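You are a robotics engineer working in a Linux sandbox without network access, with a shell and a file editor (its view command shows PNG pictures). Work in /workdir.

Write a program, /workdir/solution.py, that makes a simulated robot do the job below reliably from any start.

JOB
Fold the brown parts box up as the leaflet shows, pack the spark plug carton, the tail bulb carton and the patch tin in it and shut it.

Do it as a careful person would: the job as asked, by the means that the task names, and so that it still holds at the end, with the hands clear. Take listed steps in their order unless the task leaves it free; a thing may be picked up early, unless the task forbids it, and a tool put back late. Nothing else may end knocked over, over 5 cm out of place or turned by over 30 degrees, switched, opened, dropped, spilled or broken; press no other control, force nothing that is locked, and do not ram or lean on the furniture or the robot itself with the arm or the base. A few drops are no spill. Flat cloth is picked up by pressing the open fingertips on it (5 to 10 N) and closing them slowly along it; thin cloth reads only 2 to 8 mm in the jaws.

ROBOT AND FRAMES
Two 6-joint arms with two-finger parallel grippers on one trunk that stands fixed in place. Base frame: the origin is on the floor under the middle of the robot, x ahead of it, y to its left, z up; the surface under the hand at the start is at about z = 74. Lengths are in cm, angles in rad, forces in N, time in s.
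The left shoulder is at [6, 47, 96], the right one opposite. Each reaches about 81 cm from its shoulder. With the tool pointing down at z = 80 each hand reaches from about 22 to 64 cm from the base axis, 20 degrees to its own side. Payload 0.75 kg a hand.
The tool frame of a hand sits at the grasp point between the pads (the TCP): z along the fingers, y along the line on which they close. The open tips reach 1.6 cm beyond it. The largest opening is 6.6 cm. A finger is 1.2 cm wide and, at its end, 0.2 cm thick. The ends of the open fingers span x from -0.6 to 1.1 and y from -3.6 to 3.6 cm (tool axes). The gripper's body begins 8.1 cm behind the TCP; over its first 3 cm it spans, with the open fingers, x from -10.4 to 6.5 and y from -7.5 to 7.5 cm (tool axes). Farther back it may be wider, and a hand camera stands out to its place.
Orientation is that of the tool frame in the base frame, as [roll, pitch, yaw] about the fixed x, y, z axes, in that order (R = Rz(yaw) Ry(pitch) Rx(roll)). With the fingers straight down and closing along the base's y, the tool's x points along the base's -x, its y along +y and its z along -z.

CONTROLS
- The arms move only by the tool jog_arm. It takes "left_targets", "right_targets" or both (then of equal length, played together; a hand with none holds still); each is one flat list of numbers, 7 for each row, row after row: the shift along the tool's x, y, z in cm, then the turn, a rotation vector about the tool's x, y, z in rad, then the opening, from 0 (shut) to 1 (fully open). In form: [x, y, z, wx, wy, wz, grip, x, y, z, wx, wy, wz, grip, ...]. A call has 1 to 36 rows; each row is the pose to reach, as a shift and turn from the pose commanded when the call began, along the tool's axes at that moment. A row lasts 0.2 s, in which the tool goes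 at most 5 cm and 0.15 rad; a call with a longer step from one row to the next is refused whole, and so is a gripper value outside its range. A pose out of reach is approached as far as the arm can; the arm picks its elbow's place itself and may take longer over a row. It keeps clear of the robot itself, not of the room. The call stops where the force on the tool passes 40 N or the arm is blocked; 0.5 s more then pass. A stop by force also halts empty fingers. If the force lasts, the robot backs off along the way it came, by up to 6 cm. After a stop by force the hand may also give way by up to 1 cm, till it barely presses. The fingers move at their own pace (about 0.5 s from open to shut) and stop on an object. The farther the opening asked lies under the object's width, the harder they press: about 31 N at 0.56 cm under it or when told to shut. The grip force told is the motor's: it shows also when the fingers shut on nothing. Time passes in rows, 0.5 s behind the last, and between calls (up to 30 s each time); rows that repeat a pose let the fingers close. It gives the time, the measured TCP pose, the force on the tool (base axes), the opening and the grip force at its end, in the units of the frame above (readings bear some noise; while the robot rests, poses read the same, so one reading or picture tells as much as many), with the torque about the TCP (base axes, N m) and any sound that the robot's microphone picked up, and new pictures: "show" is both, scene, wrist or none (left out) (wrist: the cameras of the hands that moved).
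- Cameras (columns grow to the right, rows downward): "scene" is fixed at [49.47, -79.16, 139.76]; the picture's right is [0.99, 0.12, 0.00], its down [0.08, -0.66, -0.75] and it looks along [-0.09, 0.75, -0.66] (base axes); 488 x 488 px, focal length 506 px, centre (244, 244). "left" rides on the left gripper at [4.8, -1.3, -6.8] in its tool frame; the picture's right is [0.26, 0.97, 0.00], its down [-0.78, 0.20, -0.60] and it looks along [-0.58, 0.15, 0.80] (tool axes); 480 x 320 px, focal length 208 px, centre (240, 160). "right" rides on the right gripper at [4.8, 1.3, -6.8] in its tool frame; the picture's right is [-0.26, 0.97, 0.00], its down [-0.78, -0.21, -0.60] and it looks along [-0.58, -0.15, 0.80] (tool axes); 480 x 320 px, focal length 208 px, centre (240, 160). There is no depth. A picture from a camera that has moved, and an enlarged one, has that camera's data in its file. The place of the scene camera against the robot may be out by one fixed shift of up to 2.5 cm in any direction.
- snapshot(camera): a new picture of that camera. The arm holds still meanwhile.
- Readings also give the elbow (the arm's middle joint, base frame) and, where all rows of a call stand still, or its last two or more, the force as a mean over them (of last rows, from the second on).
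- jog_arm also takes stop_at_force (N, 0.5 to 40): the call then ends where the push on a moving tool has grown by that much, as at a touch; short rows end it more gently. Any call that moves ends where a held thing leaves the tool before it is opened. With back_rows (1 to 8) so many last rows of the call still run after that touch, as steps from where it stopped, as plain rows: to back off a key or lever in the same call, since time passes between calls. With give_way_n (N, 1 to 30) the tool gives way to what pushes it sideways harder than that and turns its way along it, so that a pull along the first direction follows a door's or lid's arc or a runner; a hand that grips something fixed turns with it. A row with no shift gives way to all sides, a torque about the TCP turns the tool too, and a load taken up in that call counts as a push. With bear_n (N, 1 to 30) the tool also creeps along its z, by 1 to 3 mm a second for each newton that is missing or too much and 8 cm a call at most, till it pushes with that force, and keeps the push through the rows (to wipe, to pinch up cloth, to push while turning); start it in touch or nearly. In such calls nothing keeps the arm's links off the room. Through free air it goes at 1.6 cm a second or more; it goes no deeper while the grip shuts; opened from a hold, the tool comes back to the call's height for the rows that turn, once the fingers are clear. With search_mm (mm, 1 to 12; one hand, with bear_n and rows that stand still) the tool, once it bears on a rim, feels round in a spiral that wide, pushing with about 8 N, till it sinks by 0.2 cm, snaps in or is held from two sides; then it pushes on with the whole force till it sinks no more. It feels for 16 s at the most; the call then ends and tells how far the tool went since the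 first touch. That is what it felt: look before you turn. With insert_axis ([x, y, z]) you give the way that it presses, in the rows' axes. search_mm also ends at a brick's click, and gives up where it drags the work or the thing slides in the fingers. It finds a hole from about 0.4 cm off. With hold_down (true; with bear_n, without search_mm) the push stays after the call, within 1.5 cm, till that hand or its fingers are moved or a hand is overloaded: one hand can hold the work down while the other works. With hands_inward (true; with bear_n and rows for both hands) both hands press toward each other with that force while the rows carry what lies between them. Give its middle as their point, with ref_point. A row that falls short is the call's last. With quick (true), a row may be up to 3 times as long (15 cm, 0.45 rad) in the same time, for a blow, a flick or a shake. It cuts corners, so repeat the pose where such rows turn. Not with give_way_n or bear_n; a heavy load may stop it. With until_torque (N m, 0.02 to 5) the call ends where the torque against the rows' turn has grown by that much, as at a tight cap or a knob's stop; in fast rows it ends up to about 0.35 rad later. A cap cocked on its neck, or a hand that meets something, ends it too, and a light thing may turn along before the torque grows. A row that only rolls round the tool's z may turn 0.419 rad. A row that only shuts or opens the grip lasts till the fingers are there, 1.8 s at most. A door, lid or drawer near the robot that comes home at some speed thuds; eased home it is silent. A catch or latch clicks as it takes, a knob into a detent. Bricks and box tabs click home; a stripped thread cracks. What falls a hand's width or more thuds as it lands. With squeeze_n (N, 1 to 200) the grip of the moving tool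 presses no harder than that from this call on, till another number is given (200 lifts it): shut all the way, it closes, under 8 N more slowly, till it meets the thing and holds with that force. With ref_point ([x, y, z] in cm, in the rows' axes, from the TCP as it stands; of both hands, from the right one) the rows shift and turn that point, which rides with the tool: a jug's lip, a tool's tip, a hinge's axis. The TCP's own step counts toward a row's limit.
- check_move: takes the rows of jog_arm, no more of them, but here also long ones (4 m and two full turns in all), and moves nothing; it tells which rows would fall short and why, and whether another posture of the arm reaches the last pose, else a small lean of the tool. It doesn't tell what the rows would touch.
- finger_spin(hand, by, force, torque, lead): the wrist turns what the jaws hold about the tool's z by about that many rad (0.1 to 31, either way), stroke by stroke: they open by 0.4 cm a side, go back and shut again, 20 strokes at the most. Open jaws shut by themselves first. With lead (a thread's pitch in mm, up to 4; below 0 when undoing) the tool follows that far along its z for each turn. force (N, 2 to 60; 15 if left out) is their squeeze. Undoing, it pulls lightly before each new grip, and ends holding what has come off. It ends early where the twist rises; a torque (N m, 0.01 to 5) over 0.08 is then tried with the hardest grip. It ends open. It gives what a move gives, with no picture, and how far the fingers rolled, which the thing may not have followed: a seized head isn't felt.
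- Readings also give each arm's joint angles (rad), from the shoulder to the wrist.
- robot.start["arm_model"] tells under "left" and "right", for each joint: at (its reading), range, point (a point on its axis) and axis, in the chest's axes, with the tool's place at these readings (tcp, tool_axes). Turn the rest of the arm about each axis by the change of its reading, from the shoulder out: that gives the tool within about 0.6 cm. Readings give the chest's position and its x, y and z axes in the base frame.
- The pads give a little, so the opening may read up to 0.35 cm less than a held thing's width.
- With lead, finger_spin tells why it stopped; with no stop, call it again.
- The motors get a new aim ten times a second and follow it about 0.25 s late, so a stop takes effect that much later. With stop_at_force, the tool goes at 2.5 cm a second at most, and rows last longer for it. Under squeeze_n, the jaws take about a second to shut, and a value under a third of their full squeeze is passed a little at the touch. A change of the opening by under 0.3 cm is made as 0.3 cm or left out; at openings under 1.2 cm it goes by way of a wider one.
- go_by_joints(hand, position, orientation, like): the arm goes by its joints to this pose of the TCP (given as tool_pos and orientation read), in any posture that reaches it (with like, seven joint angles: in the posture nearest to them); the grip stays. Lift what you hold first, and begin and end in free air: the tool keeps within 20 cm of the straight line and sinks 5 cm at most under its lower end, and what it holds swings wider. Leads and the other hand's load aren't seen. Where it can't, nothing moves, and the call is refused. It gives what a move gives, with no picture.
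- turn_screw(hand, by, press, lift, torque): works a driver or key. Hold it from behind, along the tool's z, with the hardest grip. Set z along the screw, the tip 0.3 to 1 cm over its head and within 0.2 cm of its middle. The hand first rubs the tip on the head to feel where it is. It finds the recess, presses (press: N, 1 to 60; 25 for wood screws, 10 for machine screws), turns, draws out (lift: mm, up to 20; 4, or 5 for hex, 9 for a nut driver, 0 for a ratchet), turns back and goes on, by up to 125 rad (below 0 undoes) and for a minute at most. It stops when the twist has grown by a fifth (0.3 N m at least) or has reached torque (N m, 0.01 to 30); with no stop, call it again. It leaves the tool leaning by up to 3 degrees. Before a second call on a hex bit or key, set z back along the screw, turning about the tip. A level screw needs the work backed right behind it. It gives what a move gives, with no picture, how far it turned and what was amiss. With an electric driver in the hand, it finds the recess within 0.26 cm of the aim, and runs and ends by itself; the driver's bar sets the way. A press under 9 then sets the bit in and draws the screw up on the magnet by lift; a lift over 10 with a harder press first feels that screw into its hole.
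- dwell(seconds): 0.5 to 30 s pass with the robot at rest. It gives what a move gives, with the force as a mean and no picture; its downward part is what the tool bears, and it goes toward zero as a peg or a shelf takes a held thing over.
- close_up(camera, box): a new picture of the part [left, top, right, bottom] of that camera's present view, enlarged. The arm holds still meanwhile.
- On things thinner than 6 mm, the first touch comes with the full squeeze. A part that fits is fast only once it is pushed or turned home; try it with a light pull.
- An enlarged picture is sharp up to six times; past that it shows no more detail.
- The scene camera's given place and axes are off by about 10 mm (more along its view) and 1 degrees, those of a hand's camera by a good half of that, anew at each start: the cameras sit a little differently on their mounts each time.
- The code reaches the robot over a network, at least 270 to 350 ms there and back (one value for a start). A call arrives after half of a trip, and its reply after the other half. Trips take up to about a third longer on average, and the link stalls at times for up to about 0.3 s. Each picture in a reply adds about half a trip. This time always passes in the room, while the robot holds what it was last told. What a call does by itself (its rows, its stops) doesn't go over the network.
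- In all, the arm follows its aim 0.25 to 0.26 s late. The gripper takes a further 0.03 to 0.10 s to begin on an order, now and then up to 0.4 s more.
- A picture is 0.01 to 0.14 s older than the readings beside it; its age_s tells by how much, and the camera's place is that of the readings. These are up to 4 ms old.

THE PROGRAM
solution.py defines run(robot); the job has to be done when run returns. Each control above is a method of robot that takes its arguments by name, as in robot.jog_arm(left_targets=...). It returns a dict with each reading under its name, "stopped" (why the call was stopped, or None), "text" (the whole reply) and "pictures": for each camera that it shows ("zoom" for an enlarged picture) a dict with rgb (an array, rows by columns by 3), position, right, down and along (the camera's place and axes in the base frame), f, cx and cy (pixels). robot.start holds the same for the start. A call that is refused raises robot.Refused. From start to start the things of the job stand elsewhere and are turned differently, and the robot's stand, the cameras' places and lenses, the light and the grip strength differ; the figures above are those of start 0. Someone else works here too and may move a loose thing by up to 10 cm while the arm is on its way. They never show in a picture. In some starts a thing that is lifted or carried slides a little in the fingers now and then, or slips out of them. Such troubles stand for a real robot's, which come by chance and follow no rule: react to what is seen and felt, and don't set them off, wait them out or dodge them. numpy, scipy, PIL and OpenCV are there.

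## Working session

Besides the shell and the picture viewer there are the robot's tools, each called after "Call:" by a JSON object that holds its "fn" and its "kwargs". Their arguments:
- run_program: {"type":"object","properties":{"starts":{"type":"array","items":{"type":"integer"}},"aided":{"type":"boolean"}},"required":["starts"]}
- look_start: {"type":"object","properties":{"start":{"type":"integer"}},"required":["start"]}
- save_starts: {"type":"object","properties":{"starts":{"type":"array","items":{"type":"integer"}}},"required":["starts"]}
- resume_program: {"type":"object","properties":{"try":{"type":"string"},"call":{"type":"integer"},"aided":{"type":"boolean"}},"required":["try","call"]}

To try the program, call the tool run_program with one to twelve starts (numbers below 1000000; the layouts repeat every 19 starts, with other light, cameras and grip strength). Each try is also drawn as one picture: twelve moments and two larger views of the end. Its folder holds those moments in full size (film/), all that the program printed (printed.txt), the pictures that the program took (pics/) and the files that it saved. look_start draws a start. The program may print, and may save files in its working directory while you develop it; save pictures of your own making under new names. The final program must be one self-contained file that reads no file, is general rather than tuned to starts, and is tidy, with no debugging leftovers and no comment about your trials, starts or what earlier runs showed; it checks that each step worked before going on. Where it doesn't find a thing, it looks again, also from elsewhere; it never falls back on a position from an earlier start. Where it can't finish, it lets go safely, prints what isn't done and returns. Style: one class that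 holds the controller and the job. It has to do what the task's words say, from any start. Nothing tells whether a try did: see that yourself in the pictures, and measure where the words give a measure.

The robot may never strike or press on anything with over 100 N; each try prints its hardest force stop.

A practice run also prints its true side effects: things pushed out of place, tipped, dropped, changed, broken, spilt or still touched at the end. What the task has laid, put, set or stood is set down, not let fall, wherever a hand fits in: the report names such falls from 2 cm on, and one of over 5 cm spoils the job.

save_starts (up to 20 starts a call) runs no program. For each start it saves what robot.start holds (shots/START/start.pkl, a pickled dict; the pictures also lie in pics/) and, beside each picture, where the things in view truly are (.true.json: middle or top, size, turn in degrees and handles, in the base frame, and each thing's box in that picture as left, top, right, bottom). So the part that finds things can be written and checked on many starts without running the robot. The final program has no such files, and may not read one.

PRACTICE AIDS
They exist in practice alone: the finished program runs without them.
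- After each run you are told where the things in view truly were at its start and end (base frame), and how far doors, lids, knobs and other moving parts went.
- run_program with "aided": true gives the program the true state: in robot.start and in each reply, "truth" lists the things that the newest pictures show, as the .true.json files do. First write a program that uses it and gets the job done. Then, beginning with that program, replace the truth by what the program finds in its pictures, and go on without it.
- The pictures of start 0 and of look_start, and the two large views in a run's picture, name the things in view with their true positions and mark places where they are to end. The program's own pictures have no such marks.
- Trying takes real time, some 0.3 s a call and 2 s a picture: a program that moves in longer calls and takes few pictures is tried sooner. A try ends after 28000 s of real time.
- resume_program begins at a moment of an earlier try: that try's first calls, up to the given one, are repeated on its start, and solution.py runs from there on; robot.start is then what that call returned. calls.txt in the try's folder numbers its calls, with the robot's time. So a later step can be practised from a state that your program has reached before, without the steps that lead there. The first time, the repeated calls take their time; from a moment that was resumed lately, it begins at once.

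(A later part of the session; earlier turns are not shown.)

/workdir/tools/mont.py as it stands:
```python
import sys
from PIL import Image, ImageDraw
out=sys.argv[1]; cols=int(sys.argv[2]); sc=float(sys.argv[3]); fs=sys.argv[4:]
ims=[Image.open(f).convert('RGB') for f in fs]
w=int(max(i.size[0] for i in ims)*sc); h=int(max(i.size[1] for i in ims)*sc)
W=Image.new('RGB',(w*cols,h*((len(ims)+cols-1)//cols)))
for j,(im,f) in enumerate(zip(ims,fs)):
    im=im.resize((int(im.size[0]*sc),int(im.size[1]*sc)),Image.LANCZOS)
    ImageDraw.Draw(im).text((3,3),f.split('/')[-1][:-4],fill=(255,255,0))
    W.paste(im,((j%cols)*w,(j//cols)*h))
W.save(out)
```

Call:
{"fn": "run_program", "kwargs": {"starts": [11], "aided": true}}

```text
start 11: the program ran to its end; ended at 93 s after 42 calls; force stops 0; side effects: kit box is still touched; picture: runs/015_start11/film.png
truly, at the start (base frame, cm): brown parts box middle [44.5, 6.3, 74.1], turned 180.0 degrees; spark plug carton middle [37.9, 43.3, 75.2], turned -113.0 degrees; brown parts box inside top [44.5, 6.1, 74.3], turned 180.0 degrees; tail bulb carton middle [64.9, 19.1, 75.3], turned 61.0 degrees; patch tin middle [54.6, -40.4, 75.0], turned -101.0 degrees; brown parts box right lid wing middle [33.2, -13.9, 74.1], turned to 0.0 degrees (shut 90.0, open 0.0); brown parts box right back ear middle [32.2, -3.8, 74.1], turned to 0.0 degrees (shut 90.0, open 0.0); brown parts box lid middle [44.3, -13.6, 74.1], turned to 0.0 degrees (shut 90.0, open 0.0); brown parts box right front ear middle [32.3, 16.6, 74.1], turned to -0.0 degrees (shut 90.0, open 0.0); brown parts box back wall middle [44.4, -3.9, 74.1], turned to -0.0 degrees (shut 90.0, open 0.0); brown parts box inner wall middle [44.6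, 22.3, 74.1], turned to -0.0 degrees (shut 90.0, open 0.0); brown parts box lid flap middle [44.3, -22.9, 74.1], turned to 0.0 degrees (shut 90.0, open 0.0); brown parts box wall top middle [44.6, 19.4, 74.1], turned to -0.0 degrees (shut 90.0, open 0.0); brown parts box front wall middle [44.5, 16.5, 74.1], turned to -0.0 degrees (shut 90.0, open 0.0); brown parts box right side middle [32.3, 6.4, 74.1], turned to 0.0 degrees (shut 90.0, open 0.0); brown parts box left lid wing middle [55.5, -14.0, 74.1], turned to 0.0 degrees (shut 90.0, open 0.0)
truly, at the end (base frame, cm): brown parts box middle [44.6, 6.3, 74.1], turned 180.0 degrees; spark plug carton middle [37.9, 43.3, 75.2], turned -113.0 degrees; brown parts box inside top [44.6, 6.1, 74.3], turned 180.0 degrees; tail bulb carton middle [64.9, 19.1, 75.3], turned 61.0 degrees; patch tin middle [54.6, -40.4, 75.0], turned -101.0 degrees; brown parts box right side middle [32.4, 6.3, 74.1], turned to 0.0 degrees (shut 90.0, open 0.0); brown parts box front wall middle [44.6, 16.5, 74.1], turned to 0.0 degrees (shut 90.0, open 0.0); brown parts box wall top middle [44.6, 19.4, 74.2], turned to -0.0 degrees (shut 90.0, open 0.0); brown parts box left side middle [56.8, 6.2, 74.1], turned to 0.0 degrees (shut 90.0, open 0.0); brown parts box right back ear middle [32.4, -3.8, 74.2], turned to 0.0 degrees (shut 90.0, open 0.0); brown parts box right front ear middle [32.4, 16.6, 74.2], turned to 0.0 degrees (shut 90.0, open 0.0); brown parts box left front ear middle [56.8, 16.5, 74.2], turned to 0.0 degrees (shut 90.0, open 0.0); brown parts box back wall middle [44.6, -3.9, 74.1], turned to 0.0 degrees (shut 90.0, open 0.0); brown parts box inner wall middle [44.6, 22.2, 74.2], turned to -0.0 degrees (shut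 90.0, open 0.0); brown parts box left back ear middle [56.8, -3.9, 74.1], turned to 0.0 degrees (shut 90.0, open 0.0); brown parts box right lid wing middle [33.4, -13.9, 74.1], turned to -0.0 degrees (shut 90.0, open 0.0)
truly, parts that move: brown parts box right lid wing turns from 90 (shut) to 0 (open) degrees: 0 at the start, 0 to 0 on the way, -0 at the end; brown parts box right back ear turns from 90 (shut) to 0 (open) degrees: 0 at the start, 0 to 0 on the way, 0 at the end; brown parts box lid turns from 90 (shut) to 0 (open) degrees: 0 at the start, 0 to 0 on the way, -0 at the end; brown parts box right front ear turns from 90 (shut) to 0 (open) degrees: -0 at the start, -0 to -0 on the way, 0 at the end; brown parts box back wall turns from 90 (shut) to 0 (open) degrees: -0 at the start, -0 to -0 on the way, 0 at the end; brown parts box inner wall turns from 90 (shut) to 0 (open) degrees: -0 at the start, -0 to -0 on the way, -0 at the end; brown parts box lid flap turns from 90 (shut) to 0 (open) degrees: 0 at the start, 0 to 0 on the way, 0 at the end; brown parts box wall top turns from 90 (shut) to 0 (open) degrees: -0 at the start, -0 to -0 on the way, -0 at the end
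5  l [-2.05 -2.05  0.79] err [-0.03 -0.05  0.39] F [ 5 -3 33]  box(0.0,0.0,0.1) y180 t0
10 -5.3 r [14.51  1.39 -0.02] err [-0.73  0.45 -0.35] F [ 9 -1  5]  box(0.0,0.0,0.1) y180 t0
11 -5.2 r [14.48  1.4   0.02] err [-0.77  0.48 -0.32] F [ 8 -5  1]  box(0.0,0.0,0.1) y180 t0
12 -5.2 r [14.5   1.43 -0.04] err [-0.75  0.51 -0.38] F [ 7 -6 -2]  box(0.0,0.0,0.1) y180 t0
13 -5.2 r [14.51  1.47 -0.07] err [-0.74  0.54 -0.41] F [ 8 -3 -3]  box(0.0,0.0,0.1) y180 t0
14 -5.2 r [14.49  1.4   0.1 ] err [-0.76  0.49 -0.23] F [ 8 -7 -2] Rs=1 box(0.0,0.0,0.1) y180 t0
15 -5.0 r [14.41  1.52  0.04] err [-0.85  0.6  -0.29] F [ 9 -2 -3] Rs=2 box(0.0,0.0,0.1) y180 t0
16 -5.0 r [14.39  1.51  0.27] err [-0.86  0.59 -0.06] F [ 9 -3 -3] Rs=3 box(0.0,0.0,0.1) y180 t0
17 -5.0 r [14.38  1.49  0.33] err [-0.87  0.57 -0.01] F [ 9 -2 -2] Rs=4 box(0.0,0.0,0.1) y180 t0
18 -5.0 r [14.41  1.49  0.43] err [-0.85  0.57  0.09] F [ 8 -1 -3] Rs=5 box(0.0,0.0,0.1) y180 t0
21 off r [16.72  1.1   0.86] err [ 0.24  0.08 -0.13] F [-1 -4 -1]  box(-0.1,-0.0,0.1) y180 t0
23 low r [16.    0.95  0.16] err [ 0.02 -0.06  0.02] F [1 3 1]  box(-0.1,-0.0,0.1) y180 t0
24 under r [14.04  0.6   0.2 ] err [ 0.53 -0.44  0.04] F [1 4 2]  box(-0.1,-0.0,0.1) y180 t0
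25 20 -0.1 r [13.27  0.68  1.19] err [-0.09 -0.3  -0.14] F [-1 -3 -2]  box(-0.1,-0.0,0.1) y180 t0
26 40 0.1 r [12.58  0.94  2.25] err [-0.16 -0.07 -0.26] F [-1 -1 -2]  box(-0.1,-0.0,0.1) y180 t0
28 released r [14.78  1.    1.25] err [-0.22 -0.01 -0.25] F [-3 -6 -1]  box(-0.1,-0.0,0.1) y180 t0
30 60 0.0 r [11.66  0.8   3.38] err [-0.08 -0.19  0.  ] F [2 4 0]  box(-0.1,-0.0,0.1) y180 t0
31 80 0.0 r [10.46  0.93  3.83] err [-0.03 -0.07 -0.02] F [2 5 1]  box(-0.1,-0.0,0.1) y180 t0
33 released r [14.97  0.95  2.88] err [-0.03 -0.06 -0.12] F [-1 -4 -1]  box(-0.1,-0.0,0.1) y180 t0
35 100 0.1 r [8.92 0.83 3.77] err [-0.2  -0.16 -0.06] F [1 5 0]  box(-0.1,-0.0,0.1) y180 t0
36 120 0.1 r [7.74 0.85 3.31] err [-0.09 -0.15 -0.07] F [2 5 0]  box(-0.1,-0.0,0.1) y180 t0
38 released r [14.96  1.07  2.83] err [-0.04  0.08 -0.17] F [-1 -4 -2]  box(-0.1,-0.0,0.1) y180 t0
40 released r [15.88  1.03  2.72] err [-0.12  0.03 -0.28] F [-2 -6 -3]  box(-0.1,-0.0,0.1) y180 t0
41  r [15.93  0.91  3.21] err [-0.06 -0.09  0.22] F [-1 -3 -1]  box(-0.1,-0.0,0.1) y180 t0
```

```bash
cd /workdir; D=$(ls -d runs/*/ | tail -1); head -5 ${D}printed.txt;  python3 tools/mont.py pics/a.png 5 .75 ${D}pics/*zoom.png
```

```text
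5  l [-2.05 -2.05  0.79] err [-0.03 -0.05  0.39] F [ 5 -3 33]  box(0.0,0.0,0.1) y180 t0
10 -5.3 r [14.51  1.39 -0.02] err [-0.73  0.45 -0.35] F [ 9 -1  5]  box(0.0,0.0,0.1) y180 t0
11 -5.2 r [14.48  1.4   0.02] err [-0.77  0.48 -0.32] F [ 8 -5  1]  box(0.0,0.0,0.1) y180 t0
12 -5.2 r [14.5   1.43 -0.04] err [-0.75  0.51 -0.38] F [ 7 -6 -2]  box(0.0,0.0,0.1) y180 t0
13 -5.2 r [14.51  1.47 -0.07] err [-0.74  0.54 -0.41] F [ 8 -3 -3]  box(0.0,0.0,0.1) y180 t0
```

View /workdir/pics/a.png

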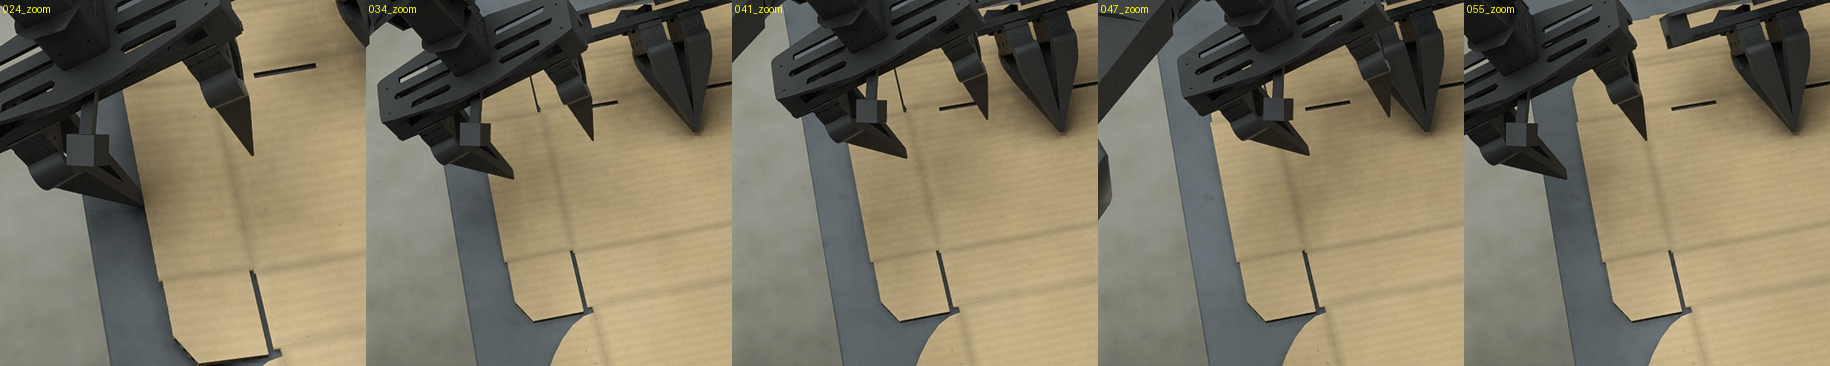

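```bash
cd /workdir; ls; ls dev tools; cat dev/lib.py
```

```text
dev
pics
runs
shots
solution.py
start0
tools
dev:
e1.py
e2.py
e3.py
e4.py
e5.py
e6.py
flat.py
kin.py
lib.py

tools:
fit1.py
fit2.py
fit3.py
fit4.py
fit5.py
geom.py
mont.py
r1.py
rect.py
t1.py
t2.py
t3.py
import numpy as np, pickle, os, sys
from scipy.spatial.transform import Rotation as Rot
np.set_printoptions(precision=2,suppress=True,linewidth=200)
A=np.array
rad=np.radians; deg=np.degrees
SH={'left':A([6,47,96.]),'right':A([6,-47,96.])}
def unit(v):
    v=A(v,float); return v/np.linalg.norm(v)
def rotv(v): return Rot.from_rotvec(v).as_matrix()
def vrot(R): return Rot.from_matrix(R).as_rotvec()
ELB=A([5.95,0,30.]); FORE=30.; HAND=19.97
QLO=A([-3.05,-1.81,0.035,-3.05,-1.83,-3.05]); QHI=A([3.05,1.22,3.1,3.05,2.2,3.05])
def Ry(a):
    c,s=np.cos(a),np.sin(a); return A([[c,0,s],[0,1,0],[-s,0,c]])
def Rz(a):
    c,s=np.cos(a),np.sin(a); return A([[c,-s,0],[s,c,0],[0,0,1.]])
def joints(h,r):
    q=A(r[h+'_joint angles'])[[0,1,3,4,5,6]]
    return q*([-1,1,1,-1,1,-1] if h=='left' else 1)
def fk(h,q,jac=False):
    R0=Rz(q[0]); S=SH[h]; R1=R0@Ry(q[1]); E=S+R1@ELB
    R2=R1@Ry(q[2]); W=E+R2[:,2]*FORE
    R3=R2@Rz(q[3]); R4=R3@Ry(q[4]); R=R4@Rz(q[5]); P=W+R[:,2]*HAND
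    if not jac: return P,R
    ax=A([[0,0,1.],R0[:,1],R0[:,1],R2[:,2],R3[:,1],R[:,2]]); pt=A([S,S,E,W,W,W])
    return P,R,np.vstack([np.cross(ax,P-pt).T,ax.T])
def ik(h,P,R,near=None):
    W=P-R[:,2]*HAND-SH[h]; q0=np.arctan2(W[1],W[0]); r=np.hypot(W[0],W[1]); d=np.hypot(r,W[2]); U=np.linalg.norm(ELB); off=np.arctan2(ELB[0],ELB[2])
    c=(d*d-U*U-FORE*FORE)/(2*U*FORE)
    if abs(c)>1: return None
    b=np.arccos(c); q1=np.arctan2(r,W[2])-np.arctan2(FORE*np.sin(b),U+FORE*np.cos(b))-off; q2=b+off
    M=(Rz(q0)@Ry(q1+q2)).T@R
    q4=np.arccos(np.clip(M[2,2],-1,1)); q3=np.arctan2(M[1,2],M[0,2]); q5=np.arctan2(M[2,1],-M[2,0])
    w=lambda a:(a+np.pi)%(2*np.pi)-np.pi
    c=[A([q0,q1,q2,q3,q4,q5]),A([q0,q1,q2,w(q3+np.pi),-q4,w(q5+np.pi)])]
    if near is None: return c[0]
    return min(c,key=lambda q:np.abs(q-near).sum())
def tool_R(az,tilt,spin=0):
    """tool leaning by tilt (deg) toward azimuth az; spin 0: bracket on top, fingers close across"""
    return Rz(rad(az))@Ry(-rad(tilt))@np.diag([-1.,1,-1])@Rz(rad(spin))
def frame(z,y):
    z=unit(z); y=A(y,float); y=unit(y-z*(y@z)); return np.stack([np.cross(y,z),y,z],1)
KP=A([43,265,227,78,37,10.4]); TIP=A([.35,0,1.65])
def weight(h,q):
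    R0=Rz(q[0]); R1=R0@Ry(q[1]); R2=R1@Ry(q[2]); R3=R2@Rz(q[3]); E=R1@ELB; W=E+R2[:,2]*30; G=W+(R3@Ry(q[4]))[:,2]*8
    out=lambda p:p@R0[:,0]
    return 0.0981*A([0,.48*out(E)+.85*out(E+R2[:,2]*15)+.95*out(G),.85*out(R2[:,2]*15)+.95*out(G-E),-.95*np.cross(R2[:,2],G-W)[2],-.95*np.cross(R3[:,1],G-W)[2],0])
def sag(g): return g*A([0,2.0,2.6,5,3,0])/1000
def fric(g): return (A([1.2,2,5.5,2.5,2.5,2.5])+A([0,1.25,0,0,0,0])*np.abs(g))/1000
PARTS=['right side','left side','right front ear','left front ear','right back ear','left back ear','front wall','wall top','inner wall','back wall','lid','right lid wing','left lid wing','lid flap']
SHORT=['Rs','Ls','Rfe','Lfe','Rbe','Lbe','fw','top','in','bw','lid','Rw','Lw','flap']
OFFS={11:{'left':[1.97,-.22,-.39,-4.64,1.66,3.61],'right':[-1.4,.86,-1.45,1.56,2.98,-3.36]},9:{'left':[.32,.52,-.9,-.02,1.63,3.38],'right':[-.37,-1.06,1.99,2.85,-3.67,-.78]}}
class Dev:
    def __init__(s,robot,start=11):
        s.robot=robot; s.r=robot.start; s.n=0; s.scene=robot.start['pictures']['scene']
        s.off={h:rad(OFFS[start][h]) for h in SH}
        s.cmd={h:(A(s.r[h+'_tool_pos'])+[0,0,.8],np.diag([-1.,1,-1])) for h in SH}; s.grip={h:1.0 for h in SH}
        s.aim={h:s.read(h) for h in SH}; s.dirn={h:np.zeros(6) for h in SH}; s.bias={h:np.zeros(6) for h in SH}
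        s.F={h:np.zeros(3) for h in SH}; s.qlast={h:s.q(h) for h in SH}; s.loc={h:TIP for h in SH}; s.truth={}; s.note(s.r); s.fix()
    def note(s,r):
        if 'left_tool_pos' in r: s.r=r
        s.seen={}
        for x in r.get('truth') or []: s.seen[x['name'].replace('brown parts ','').replace('box ','')]=x
        s.truth.update(s.seen)
        if r.get('stopped'): print('STOPPED',r['stopped'])
        for l in r['text'].split('\n'):
            if 'sound' in l or 'click' in l or 'heard' in l or 'short' in l: print('NOTE',l)
        return r
    def call(s,name,**k):
        s.n+=1
        return s.note(getattr(s.robot,name)(**k))
    def q(s,h):
        q=joints(h,s.r); q1=ik(h,A(s.r[h+'_tool_pos']),Rot.from_euler('xyz',s.r[h+'_orientation']).as_matrix(),q)
        return q+s.off[h]
    def read(s,h): return fk(h,s.q(h))
    def command(s,h,q,f):
        P,R,J=fk(h,q,True); g=weight(h,q)
        q1=q+(J[:3].T@f+J[3:].T@np.cross(R@s.loc[h],f))/100/KP
        s.dirn[h]=np.clip(s.dirn[h]+(q1-s.qlast[h])/0.002,-1,1); s.qlast[h]=q1
        return fk(h,q1-s.off[h]+s.dirn[h]*fric(g)-sag(g)-s.bias[h])
    def rows(s,h,way,step,turn):
        p,R=s.aim[h]; g=s.grip[h]; F=s.F[h]; out=[]; q=s.q(h); qq=ik(h,p,R,q); q=q if qq is None else qq
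        for w in way:
            w=tuple(w)+(None,)*4
            p1=A(w[0],float) if w[0] is not None else p; R1=w[1] if w[1] is not None else R; g1=w[2] if w[2] is not None else g
            F1=A(w[3],float) if w[3] is not None else F
            v=vrot(R.T@R1); n=max(1,int(np.ceil(max(np.linalg.norm(p1-p)/min(step,2.5),np.linalg.norm(v)/turn,np.linalg.norm(F1-F)/2))))
            for i in range(1,n+1):
                pp,RR=p+(p1-p)*i/n,R@rotv(v*i/n); q1=ik(h,pp,RR,q)
                if q1 is None or (q1<QLO).any() or (q1>QHI).any(): print('UNREACH',h,pp,q1)
                else: q=q1; pp,RR=s.command(h,q,F+(F1-F)*i/n)
                out.append((pp,RR,g1))
            p,R,g,F=p1,R1,g1,F1
        s.aim[h]=(p,R); s.F[h]=F
        return out
    def send(s,rows,rest=1,show='none',**kw):
        n=max(map(len,rows.values()))+rest
        for h in rows: rows[h]+=[rows[h][-1]]*(n-len(rows[h]))
        for k in range(0,n,36):
            a={}
            for h in rows:
                p,R=s.cmd[h]; f=[]
                for p1,R1,g in rows[h][k:k+36]: f+=list(R.T@(p1-p))+list(vrot(R.T@R1))+[g]
                a[h+'_targets']=[float(x) for x in f]; s.cmd[h]=(p1,R1); s.grip[h]=g
            s.call('jog_arm',show=show if k+36>=n else 'none',**a,**kw)
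            if s.r['stopped']:
                for h in rows: s.cmd[h]=fk(h,joints(h,s.r))
                break
        return s.r
    def go(s,left=None,right=None,step=3.0,turn=0.11,**kw):
        return s.send({h:s.rows(h,w,step,turn) for h,w in (('left',left),('right',right)) if w},**kw)
    def settle(s,*hs,tol=.1,n=3):
        for k in range(n):
            rows={}
            for h in hs:
                qm=s.q(h); q=ik(h,*s.aim[h],qm); e=q-qm
                if np.linalg.norm(s.read(h)[0]-s.aim[h][0])<tol: continue
                big=np.abs(e)>.0012; flip=big&(np.sign(e)*s.dirn[h]<0)
                s.bias[h]-=e*big*np.where(flip,.5,.9); s.dirn[h]=np.where(big,np.sign(e),s.dirn[h]); s.qlast[h]=q
                rows[h]=[(*s.command(h,q,np.zeros(3)),s.grip[h])]
            if not rows: break
            s.send(rows,rest=2)
    def tip(s,h,way,loc=None,**kw):
        """way of (point in box frame, R, grip, force in box frame) for the tool point loc"""
        if loc is not None: s.loc[h]=A(loc,float)
        R=s.aim[h][1]; out=[]
        for w in way:
            w=tuple(w)+(None,)*3
            R=w[1] if w[1] is not None else R
            out.append((s.B(*w[0])-R@s.loc[h],R,w[2],s.bR@A(w[3],float) if w[3] is not None else None))
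        if kw.pop('dry',False): return out
        return s.go(**{h:out},**kw)
    def at(s,h):
        p,R=s.read(h); return s.toB(p+R@s.loc[h])
    def rep(s,h,tag=''):
        p,R=s.read(h); pc,Rc=s.aim[h]
        print(s.n,tag,h[0],s.at(h),'err',s.bR.T@(p-pc),'F',(s.bR.T@A(s.r.get(h+'_mean force',s.r[h+'_force']))).round(0).astype(int),s.ang())
    def zoom(s,p=None,h=18):
        c=s.scene; p=s.B(0,0,3) if p is None else p
        d=A(p)-c['position']; z=d@c['along']
        u=c['cx']+c['f']*(d@c['right'])/z; v=c['cy']+c['f']*(d@c['down'])/z; h=h*c['f']/z
        u=np.clip(u,h,488-h); v=np.clip(v,h,488-h)
        return s.call('close_up',camera='scene',box=[int(u-h),int(v-h),int(u+h),int(v+h)])
    def ang(s):
        b=s.seen.get('box'); t=' '.join(f"{k}={s.seen[n]['now']:.0f}" for k,n in zip(SHORT,PARTS) if n in s.seen and abs(s.seen[n]['now'])>0.5)
        if b:
            c=s.toB(b['centre']); t+=f" box({c[0]:.1f},{c[1]:.1f},{c[2]:.1f}) y{b['yaw']:.0f} t{b['tilt']}"
        return t
    def fix(s):
        b=s.truth['box']; s.bc=A([b['centre'][0],b['centre'][1],74.0]); s.bR=Rz(rad(b['yaw']))
    def B(s,x,y,z=0): return s.bc+s.bR@A([x,y,z],float)
    def toB(s,p): return s.bR.T@(A(p)-s.bc)
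    def jog(s,h,dqs,grip=None,**kw):
        """raw joint steps added to the command"""
        q=ik(h,*s.cmd[h],s.q(h)); rows=[]
        if grip is not None: s.grip[h]=grip
        for dq in dqs: q=q+A(dq)/1000; rows.append((*fk(h,q),s.grip[h]))
        return s.send({h:rows},**kw)
    def waist(s,h):
        """tangential force (N) from the waist's deflection"""
        q=joints(h,s.r); qc=ik(h,*s.cmd[h],q); P=fk(h,q)[0]-SH[h]
        return (qc[0]-q[0]-s.bias[h][0]*-1)*KP[0]/np.hypot(*P[:2])*100
```

```bash
cd /workdir; cat dev/e3.py; cat dev/flat.py; cat tools/t2.py; cat dev/e5.py
```

```text
def run(robot):
    d=Dev(robot); N=None
    RL=tool_R(-80,45)
    RR=frame([np.sin(rad(25)),0.0,-np.cos(rad(25))],[-1,0,0]); loc=(.35,3.3,1.65)
    d.go(left=d.tip('left',[((-2,-2,1.5),RL,0)],dry=True),right=d.tip('right',[((15.8,1,4),RR,1),((15.8,1,1.5),)],loc,dry=True))
    d.settle('left','right')
    d.tip('left',[((-2,-2,.5),),((-2,-2,.4),N,N,(0,0,-20))],step=1); d.rep('left')
    d.tip('right',[((15.2,1,1.5),N,N,(0,0,0))]); d.settle('right')
    d.tip('right',[((15.2,1,.3),)],step=.5)
    d.jog('right',[[0,4,0,0,0,0]]*2)
    d.jog('right',[[-9,0,0,0,0,0]]*10); d.rep('right',d.waist('right').round(1))
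    d.jog('right',[[0,-5,0,0,0,0]]*6); d.rep('right',d.waist('right').round(1))
    for k in range(7): d.jog('right',[[0,-4,0,0,0,0]]); d.rep('right',d.waist('right').round(1))
    d.zoom(d.B(12,1,1),h=10)
    d.aim['right']=d.read('right'); d.jog('right',[[9,0,0,0,0,0]]*9); d.qlast['right']=d.q('right')
    d.tip('right',[((16.5,1,1),)]); d.rep('right','off')
    d.tip('right',[((16,1,.15),)]); d.settle('right'); d.rep('right','low')
    d.tip('right',[((13.5,1,.15),)],step=.5); d.rep('right','under')
    for a in (20,40,60,80,100,120):
        c,s=np.cos(rad(a)),np.sin(rad(a)); r=3.9
        d.tip('right',[((9.65+r*c+.15*s,1,r*s),)],step=.5,rest=2); d.rep('right',f"{a} {d.waist('right'):.1f}")
        if a in(40,80,120):
            d.zoom(d.B(10,1,1),h=14); p=d.at('right')
            d.tip('right',[((15,1,1.5 if a<50 else 3),)],step=1); d.rep('right','released')
            d.tip('right',[((15,1,1),),((9.65+r*c+.15*s,1,r*s),)],step=1)
    d.tip('right',[((16,1,3),)],step=1); d.rep('right','released')
    d.call('dwell',seconds=20); d.rep('right'); d.zoom(d.B(10,1,1),h=14)
import cv2
from scipy.optimize import least_squares
HALF=[(0,31.45),(7.57,31.45),(8.68,27.2),(9.23,27.15),(9.25,26.4),(13.47,24.8),(13.47,18.2),(12.7,16.5),(11.8,14.95),(10.6,13.85),(9.27,13.35),(9.27,12.8),(9.62,12.75),(9.62,7.3),(9.96,7.3),(9.96,13.15),(13.52,13.15),(14.52,11.2),(14.52,7.3),(14.72,7.3),(14.72,-7.4),(14.5,-7.4),(14.5,-11.3),(13.5,-13.35),(9.94,-13.35),(9.94,-7.5),(9.72,-7.5),(9.72,-12.9),(9.33,-12.9),(8.98,-18.35),(7,-18.35),(6.8,-18.68),(3.75,-18.68),(3.58,-18.35),(0,-18.35)]
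SLOT=[(3.47,-6.8),(7.1,-6.8),(7.1,-7.22),(3.47,-7.22),(3.47,-6.8)][::-1]
def flat_samples(ds=.5):
    P=[];N=[];I=[]
    for k,poly in enumerate((HALF,SLOT)):
        for i,(a,b) in enumerate(zip(poly[:-1],poly[1:])):
            a,b=A(a,float),A(b,float); L=np.linalg.norm(b-a)
            if L<.9: continue
            t=(b-a)/L; n=A([-t[1],t[0]])
            for u in np.linspace(.3,L-.3,max(2,int(L/ds))):
                for m in(1,-1): P.append([*((a+t*u)*[m,1]),.3]); N.append([*(n*[m,1]),0]); I.append(k*100+i)
    return A(P),A(N),A(I)
def cam_of(p): return A(p['position'],float),Rot.from_matrix(np.stack([p['right'],p['down'],p['along']],1)).as_matrix()
def project(p,C,R,X):
    Y=(X-C)@R; return Y[...,:2]/np.maximum(Y[...,2:],.5)*p['f']+[p['cx']-.5,p['cy']-.5],Y[...,2]
def sample(im,uv): return cv2.remap(im,uv[...,0].astype('f4'),uv[...,1].astype('f4'),cv2.INTER_LINEAR)
def fit_flat(p,C,R,radii=(30,20,12,6,4,3),prior=(2.,.1),shrink=None):
    """C,R: camera in box frame"""
    rgb=p['rgb'].astype('f4'); f=rgb[...,0]-rgb[...,2]; f=np.clip(f,0,np.percentile(f[f>30],30) if (f>30).any() else 50); top=f.max()
    dark=cv2.dilate(cv2.morphologyEx((rgb.max(2)<55).astype('u1'),cv2.MORPH_OPEN,np.ones((7,7))),np.ones((9,9))).astype('f4')
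    P,N,I=flat_samples(); H,W=f.shape; x=np.zeros(6); C0,R0=C,R
    pose=lambda x:(C0+x[:3],rotv(x[3:])@R0)
    for r in radii:
        C,R=pose(x); uv,z=project(p,C,R,P); T=np.cross(N,[0,0,1.]); t=project(p,C,R,P+T*.05)[0]-uv; t/=np.linalg.norm(t,axis=1)[:,None]+1e-9
        n=np.c_[-t[:,1],t[:,0]]; n*=np.sign(((project(p,C,R,P+N*.05)[0]-uv)*n).sum(1))[:,None]
        s=np.arange(-r-1,r+1.01,.5); S=uv[:,None]+n[:,None]*s[:,None]; v=sample(f,S); g=v[:,:-4]-v[:,4:]
        k=(g*np.exp(-.5*(s[2:-2]/r)**2)).argmax(1); i=np.arange(len(k)); kk=np.clip(k[:,None]+np.arange(-2,3),0,g.shape[1]-1); w=np.maximum(g[i[:,None],kk],0)**2+1e-6
        off=(w*s[2:-2][kk]).sum(1)/w.sum(1); e=uv+n*off[:,None]
        ok=(z>3)&(g[i,k]>.3*top)&(e[:,0]>3)&(e[:,0]<W-4)&(e[:,1]>3)&(e[:,1]<H-4)&(sample(dark,e[None])[0]<.1)
        if r>8: ok&=~np.isin(I,[12,14,24,26])&(I<100)
        def res(x):
            d=((project(p,*pose(x),P[ok])[0]-e[ok])*n[ok]).sum(1)
            return np.r_[d/(r/6),x[:3]/prior[0],x[3:]/prior[1]]
        sol=least_squares(res,x,loss='cauchy'); x=sol.x
    C,R=pose(x); d=sol.fun[:-6]*r/6
    cov=np.linalg.inv(sol.jac.T@sol.jac)
    return C,R,dict(d=d,ok=ok,I=I[ok],e=e[ok],cov=cov,P=P[ok],N=N[ok],n=n[ok])
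exec(open('dev/lib.py').read()); exec(open('dev/flat.py').read())
src=open('tools/fit5.py').read(); exec(src[src.index('def grav'):src.index('for f in sys')])
out=pickle.load(open('pics/t1.pkl','rb'))
for f in sorted({o[0] for o in out}):
  for h in SH:
    D=[o for o in out if o[0]==f and o[1]==h]
    for mode in (0,1,2):
        def res(x,raw=False):
            r=[]
            for _,_,q,C,R,C1,R1,i,tp,tR in D:
                g=grav(h,q); dq=x[:6]+(mode>0)*np.r_[0,x[12:16],0]*g
                P0,Q0=fk(h,q); P,Q=fk(h,q+dq); c=tR.T@(C-tp)+x[6:9]*50; Rc=rotv(x[9:12])@tR.T@R
                P=P+tp-P0; Q=Q@Q0.T@tR
                if mode>1: Q=Q@rotv(x[16:19]); P=P+Q@x[19:22]*50
                e=np.r_[P+Q@c-C1,vrot(Q@Rc@R1.T)]
                r.append(e if raw else e/(np.sqrt(np.diag(i['cov']))+[.05,.05,.05,.002,.002,.002]))
            if raw: return A(r)
            return np.r_[np.concatenate(r),x[:6]/.05,x[6:12]/.015,x[12:16]/.05,x[16:]/.05]
        s=least_squares(res,np.zeros(22),loss='soft_l1'); x=s.x; r=res(x,True)
        if mode<2: print(f[-16:-8],h,mode,'off',deg(x[:6]),'cam',x[6:9]*50,deg(x[9:12]),'flex',x[12:16]*1000,'| rms',r[:,:3].std(0),deg(r[:,3:].std(0)))
def run(robot):
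    global FRIC,SAG
    d=Dev(robot); log=[]; FRIC=FRIC*0; SAG=SAG*0
    rng=np.random.default_rng(int(d.bc[0]*10))
    def lg(h):
        r={k:v for k,v in d.r.items() if k not in('text',)}
        log.append((h,dict(d.cmd),r))
    for h,sg in(('left',1),('right',-1)):
        p=A([32,sg*30,100.]); R=tool_R(-sg*30,10)
        d.call('go_by_joints',hand=h,position=p.tolist(),orientation=Rot.from_matrix(R).as_euler('xyz').tolist())
        d.cmd[h]=d.aim[h]=(p,R); d.rep(h)
    for h,sg in(('left',1),('right',-1)):
        n=0
        while n<16:
            p=A([rng.uniform(32,58),sg*rng.uniform(-8,20),rng.uniform(80,100)])
            R=tool_R(-sg*rng.uniform(0,120),rng.uniform(0,45),rng.uniform(-120,120))
            q=ik(h,p,R,joints(h,d.r))
            if q is None or (q<QLO+.2).any() or (q>QHI-.2).any() or q[2]<.5 or q[4]<.3: continue
            t=p+R@[-.3,0,.9]*(p[2]-74)/max(.3,-(R@[-.3,0,.9])[2]); b=d.toB(t)
            if abs(b[0])>13 or not -17<b[1]<28: continue
            p0,R0=d.aim[h]; v=vrot(R0.T@R); ok=True; qq=joints(h,d.r)
            for f in np.linspace(0,1,30):
                q2=ik(h,p0+(p-p0)*f,R0@rotv(v*f),qq)
                if q2 is None or (q2<QLO+.1).any() or (q2>QHI-.1).any() or np.abs(q2-qq).max()>.4: ok=False;break
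                qq=q2
            if not ok: continue
            n+=1
            d.go(**{h:[(p,R)]},rest=3,show='wrist'); lg(h)
            if d.r['stopped']: break
            d.go(**{h:[(p+rng.normal(0,1,3),R)]},rest=3); lg(h)
        d.go(**{h:[([32,sg*30,100.],tool_R(-sg*30,10))]})
    d.zoom(d.B(0,6,0),27)
    pickle.dump((robot.start,log),open('log.pkl','wb'))
```

View /workdir/start0/pics/000_scene.png

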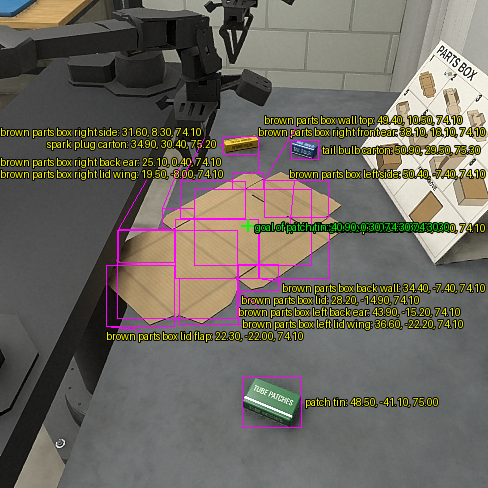

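```bash
cd /workdir; ls pics runs runs/015_start11 runs/015_start11/pics; cat runs/015_start11/printed.txt; python3 -c "
import json
t=json.load(open([__import__('glob').glob('shots/11/pics/*scene*.true.json')][0][0]))
for x in (t if isinstance(t,list) else t.values()): print(x)
"
```

```text
pics:
a.png
all0.png
all12.png
b.png
t1.pkl

runs:
002_start6
003_start16
003_start9
004_start16
005_start11
006_start11
007_start11
008_start18
009_start18
010_start11
011_start11
011_start9
012_start11
013_start11
014_start11
015_start11

runs/015_start11:
calls.txt
film
film.png
pics
printed.txt
solution.py

runs/015_start11/pics:
000_left.json
000_left.png
000_right.json
000_right.png
000_scene.json
000_scene.png
024_zoom.json
024_zoom.png
034_zoom.json
034_zoom.png
041_zoom.json
041_zoom.png
047_zoom.json
047_zoom.png
055_zoom.json
055_zoom.png
5  l [-2.05 -2.05  0.79] err [-0.03 -0.05  0.39] F [ 5 -3 33]  box(0.0,0.0,0.1) y180 t0
10 -5.3 r [14.51  1.39 -0.02] err [-0.73  0.45 -0.35] F [ 9 -1  5]  box(0.0,0.0,0.1) y180 t0
11 -5.2 r [14.48  1.4   0.02] err [-0.77  0.48 -0.32] F [ 8 -5  1]  box(0.0,0.0,0.1) y180 t0
12 -5.2 r [14.5   1.43 -0.04] err [-0.75  0.51 -0.38] F [ 7 -6 -2]  box(0.0,0.0,0.1) y180 t0
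13 -5.2 r [14.51  1.47 -0.07] err [-0.74  0.54 -0.41] F [ 8 -3 -3]  box(0.0,0.0,0.1) y180 t0
14 -5.2 r [14.49  1.4   0.1 ] err [-0.76  0.49 -0.23] F [ 8 -7 -2] Rs=1 box(0.0,0.0,0.1) y180 t0
15 -5.0 r [14.41  1.52  0.04] err [-0.85  0.6  -0.29] F [ 9 -2 -3] Rs=2 box(0.0,0.0,0.1) y180 t0
16 -5.0 r [14.39  1.51  0.27] err [-0.86  0.59 -0.06] F [ 9 -3 -3] Rs=3 box(0.0,0.0,0.1) y180 t0
17 -5.0 r [14.38  1.49  0.33] err [-0.87  0.57 -0.01] F [ 9 -2 -2] Rs=4 box(0.0,0.0,0.1) y180 t0
18 -5.0 r [14.41  1.49  0.43] err [-0.85  0.57  0.09] F [ 8 -1 -3] Rs=5 box(0.0,0.0,0.1) y180 t0
21 off r [16.72  1.1   0.86] err [ 0.24  0.08 -0.13] F [-1 -4 -1]  box(-0.1,-0.0,0.1) y180 t0
23 low r [16.    0.95  0.16] err [ 0.02 -0.06  0.02] F [1 3 1]  box(-0.1,-0.0,0.1) y180 t0
24 under r [14.04  0.6   0.2 ] err [ 0.53 -0.44  0.04] F [1 4 2]  box(-0.1,-0.0,0.1) y180 t0
25 20 -0.1 r [13.27  0.68  1.19] err [-0.09 -0.3  -0.14] F [-1 -3 -2]  box(-0.1,-0.0,0.1) y180 t0
26 40 0.1 r [12.58  0.94  2.25] err [-0.16 -0.07 -0.26] F [-1 -1 -2]  box(-0.1,-0.0,0.1) y180 t0
28 released r [14.78  1.    1.25] err [-0.22 -0.01 -0.25] F [-3 -6 -1]  box(-0.1,-0.0,0.1) y180 t0
30 60 0.0 r [11.66  0.8   3.38] err [-0.08 -0.19  0.  ] F [2 4 0]  box(-0.1,-0.0,0.1) y180 t0
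31 80 0.0 r [10.46  0.93  3.83] err [-0.03 -0.07 -0.02] F [2 5 1]  box(-0.1,-0.0,0.1) y180 t0
33 released r [14.97  0.95  2.88] err [-0.03 -0.06 -0.12] F [-1 -4 -1]  box(-0.1,-0.0,0.1) y180 t0
35 100 0.1 r [8.92 0.83 3.77] err [-0.2  -0.16 -0.06] F [1 5 0]  box(-0.1,-0.0,0.1) y180 t0
36 120 0.1 r [7.74 0.85 3.31] err [-0.09 -0.15 -0.07] F [2 5 0]  box(-0.1,-0.0,0.1) y180 t0
38 released r [14.96  1.07  2.83] err [-0.04  0.08 -0.17] F [-1 -4 -2]  box(-0.1,-0.0,0.1) y180 t0
40 released r [15.88  1.03  2.72] err [-0.12  0.03 -0.28] F [-2 -6 -3]  box(-0.1,-0.0,0.1) y180 t0
41  r [15.93  0.91  3.21] err [-0.06 -0.09  0.22] F [-1 -3 -1]  box(-0.1,-0.0,0.1) y180 t0
0.0
[{'name': 'brown parts box', 'centre': [44.5, 6.3, 74.1], 'size': [19.3, 15.3, 0.3], 'yaw': 180.0, 'tilt': 0, 'foot_top_z': [74.0, 74.3], 'box': [184, 197, 286, 264]}, {'name': 'spark plug carton', 'centre': [37.9, 43.3, 75.2], 'size': [8.5, 2.4, 2.4], 'yaw': -113.0, 'tilt': 0, 'foot_top_z': [74.0, 76.4]}, {'name': 'brown parts box inside', 'top': [44.5, 6.1, 74.3], 'size': [16.6, 11.6], 'yaw': 180.0}, {'name': 'tail bulb carton', 'centre': [64.9, 19.1, 75.3], 'size': [5.8, 2.8, 2.6], 'yaw': 61.0, 'tilt': 0, 'foot_top_z': [74.0, 76.6], 'box': [295, 159, 313, 184]}, {'name': 'patch tin', 'centre': [54.6, -40.4, 75.0], 'size': [7.5, 4.6, 2.0], 'yaw': -101.0, 'tilt': 0, 'foot_top_z': [74.0, 76.0], 'box': [343, 399, 383, 452]}, {'name': 'brown parts box right lid wing', 'centre': [33.2, -13.9, 74.1], 'handles': [[31.6, -15.1, 74.1]], 'moves': 'turns', 'axis': [0.01, 1.0, 0.0], 'pivot': [35.1, -13.6, 74.1], 'now': 0.0, 'shut_open': [90.0, 0.0], 'box': [182, 286, 213, 343]}, {'name': 'brown parts box right back ear', 'centre': [32.2, -3.8, 74.1], 'handles': [[32.6, -6.0, 74.1]], 'moves': 'turns', 'axis': [-1.0, 0.01, 0.0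], 'pivot': [32.1, -0.9, 74.1], 'now': 0.0, 'shut_open': [90.0, 0.0], 'box': [168, 262, 196, 289]}, {'name': 'brown parts box lid', 'centre': [44.3, -13.6, 74.1], 'moves': 'turns', 'axis': [-1.0, 0.01, 0.0], 'pivot': [44.4, -6.5, 74.1], 'now': 0.0, 'shut_open': [90.0, 0.0], 'box': [199, 266, 314, 347]}, {'name': 'brown parts box right front ear', 'centre': [32.3, 16.6, 74.1], 'handles': [[32.8, 18.9, 74.1]], 'moves': 'turns', 'axis': [1.0, -0.01, 0.0], 'pivot': [32.2, 13.7, 74.1], 'now': -0.0, 'shut_open': [90.0, 0.0], 'box': [156, 195, 174, 215]}, {'name': 'brown parts box back wall', 'centre': [44.4, -3.9, 74.1], 'moves': 'turns', 'axis': [-1.0, 0.01, 0.0], 'pivot': [44.4, -1.4, 74.1], 'now': -0.0, 'shut_open': [90.0, 0.0], 'box': [193, 247, 293, 284]}, {'name': 'brown parts box inner wall', 'centre': [44.6, 22.3, 74.1], 'handles': [[44.6, 24.0, 74.1]], 'moves': 'turns', 'axis': [1.0, -0.01, 0.0], 'pivot': [44.6, 19.7, 74.1], 'now': -0.0, 'shut_open': [90.0, 0.0], 'box': [189, 167, 258, 189]}, {'name': 'brown parts box lid flap', 'centre': [44.3, -22.9, 74.1], 'handles': [[44.3, -24.3, 74.1]], 'moves': 'turns', 'axis': [-1.0, 0.01, 0.0], 'pivot': [44.3, -20.8, 74.1], 'now': 0.0, 'shut_open': [90.0, 0.0], 'box': [217, 326, 313, 366]}, {'name': 'brown parts box wall top', 'centre': [44.6, 19.4, 74.1], 'moves': 'turns', 'axis': [1.0, -0.01, 0.0], 'pivot': [44.6, 19.1, 74.1], 'now': -0.0, 'shut_open': [90.0, 0.0], 'box': [207, 181, 258, 191]}, {'name': 'brown parts box front wall', 'centre': [44.5, 16.5, 74.1], 'moves': 'turns', 'axis': [1.0, -0.01, 0.0], 'pivot': [44.5, 14.0, 74.1], 'now': -0.0, 'shut_open': [90.0, 0.0], 'box': [182, 182, 266, 210]}, {'name': 'brown parts box right side', 'centre': [32.3, 6.4, 74.1], 'moves': 'turns', 'axis': [0.01, 1.0, 0.0], 'pivot': [34.8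, 6.4, 74.1], 'now': 0.0, 'shut_open': [90.0, 0.0], 'box': [158, 213, 192, 268]}, {'name': 'brown parts box left lid wing', 'centre': [55.5, -14.0, 74.1], 'handles': [[57.0, -15.2, 74.1]], 'moves': 'turns', 'axis': [-0.01, -1.0, 0.0], 'pivot': [53.5, -13.7, 74.1], 'now': 0.0, 'shut_open': [90.0, 0.0], 'box': [292, 268, 332, 322]}]
```

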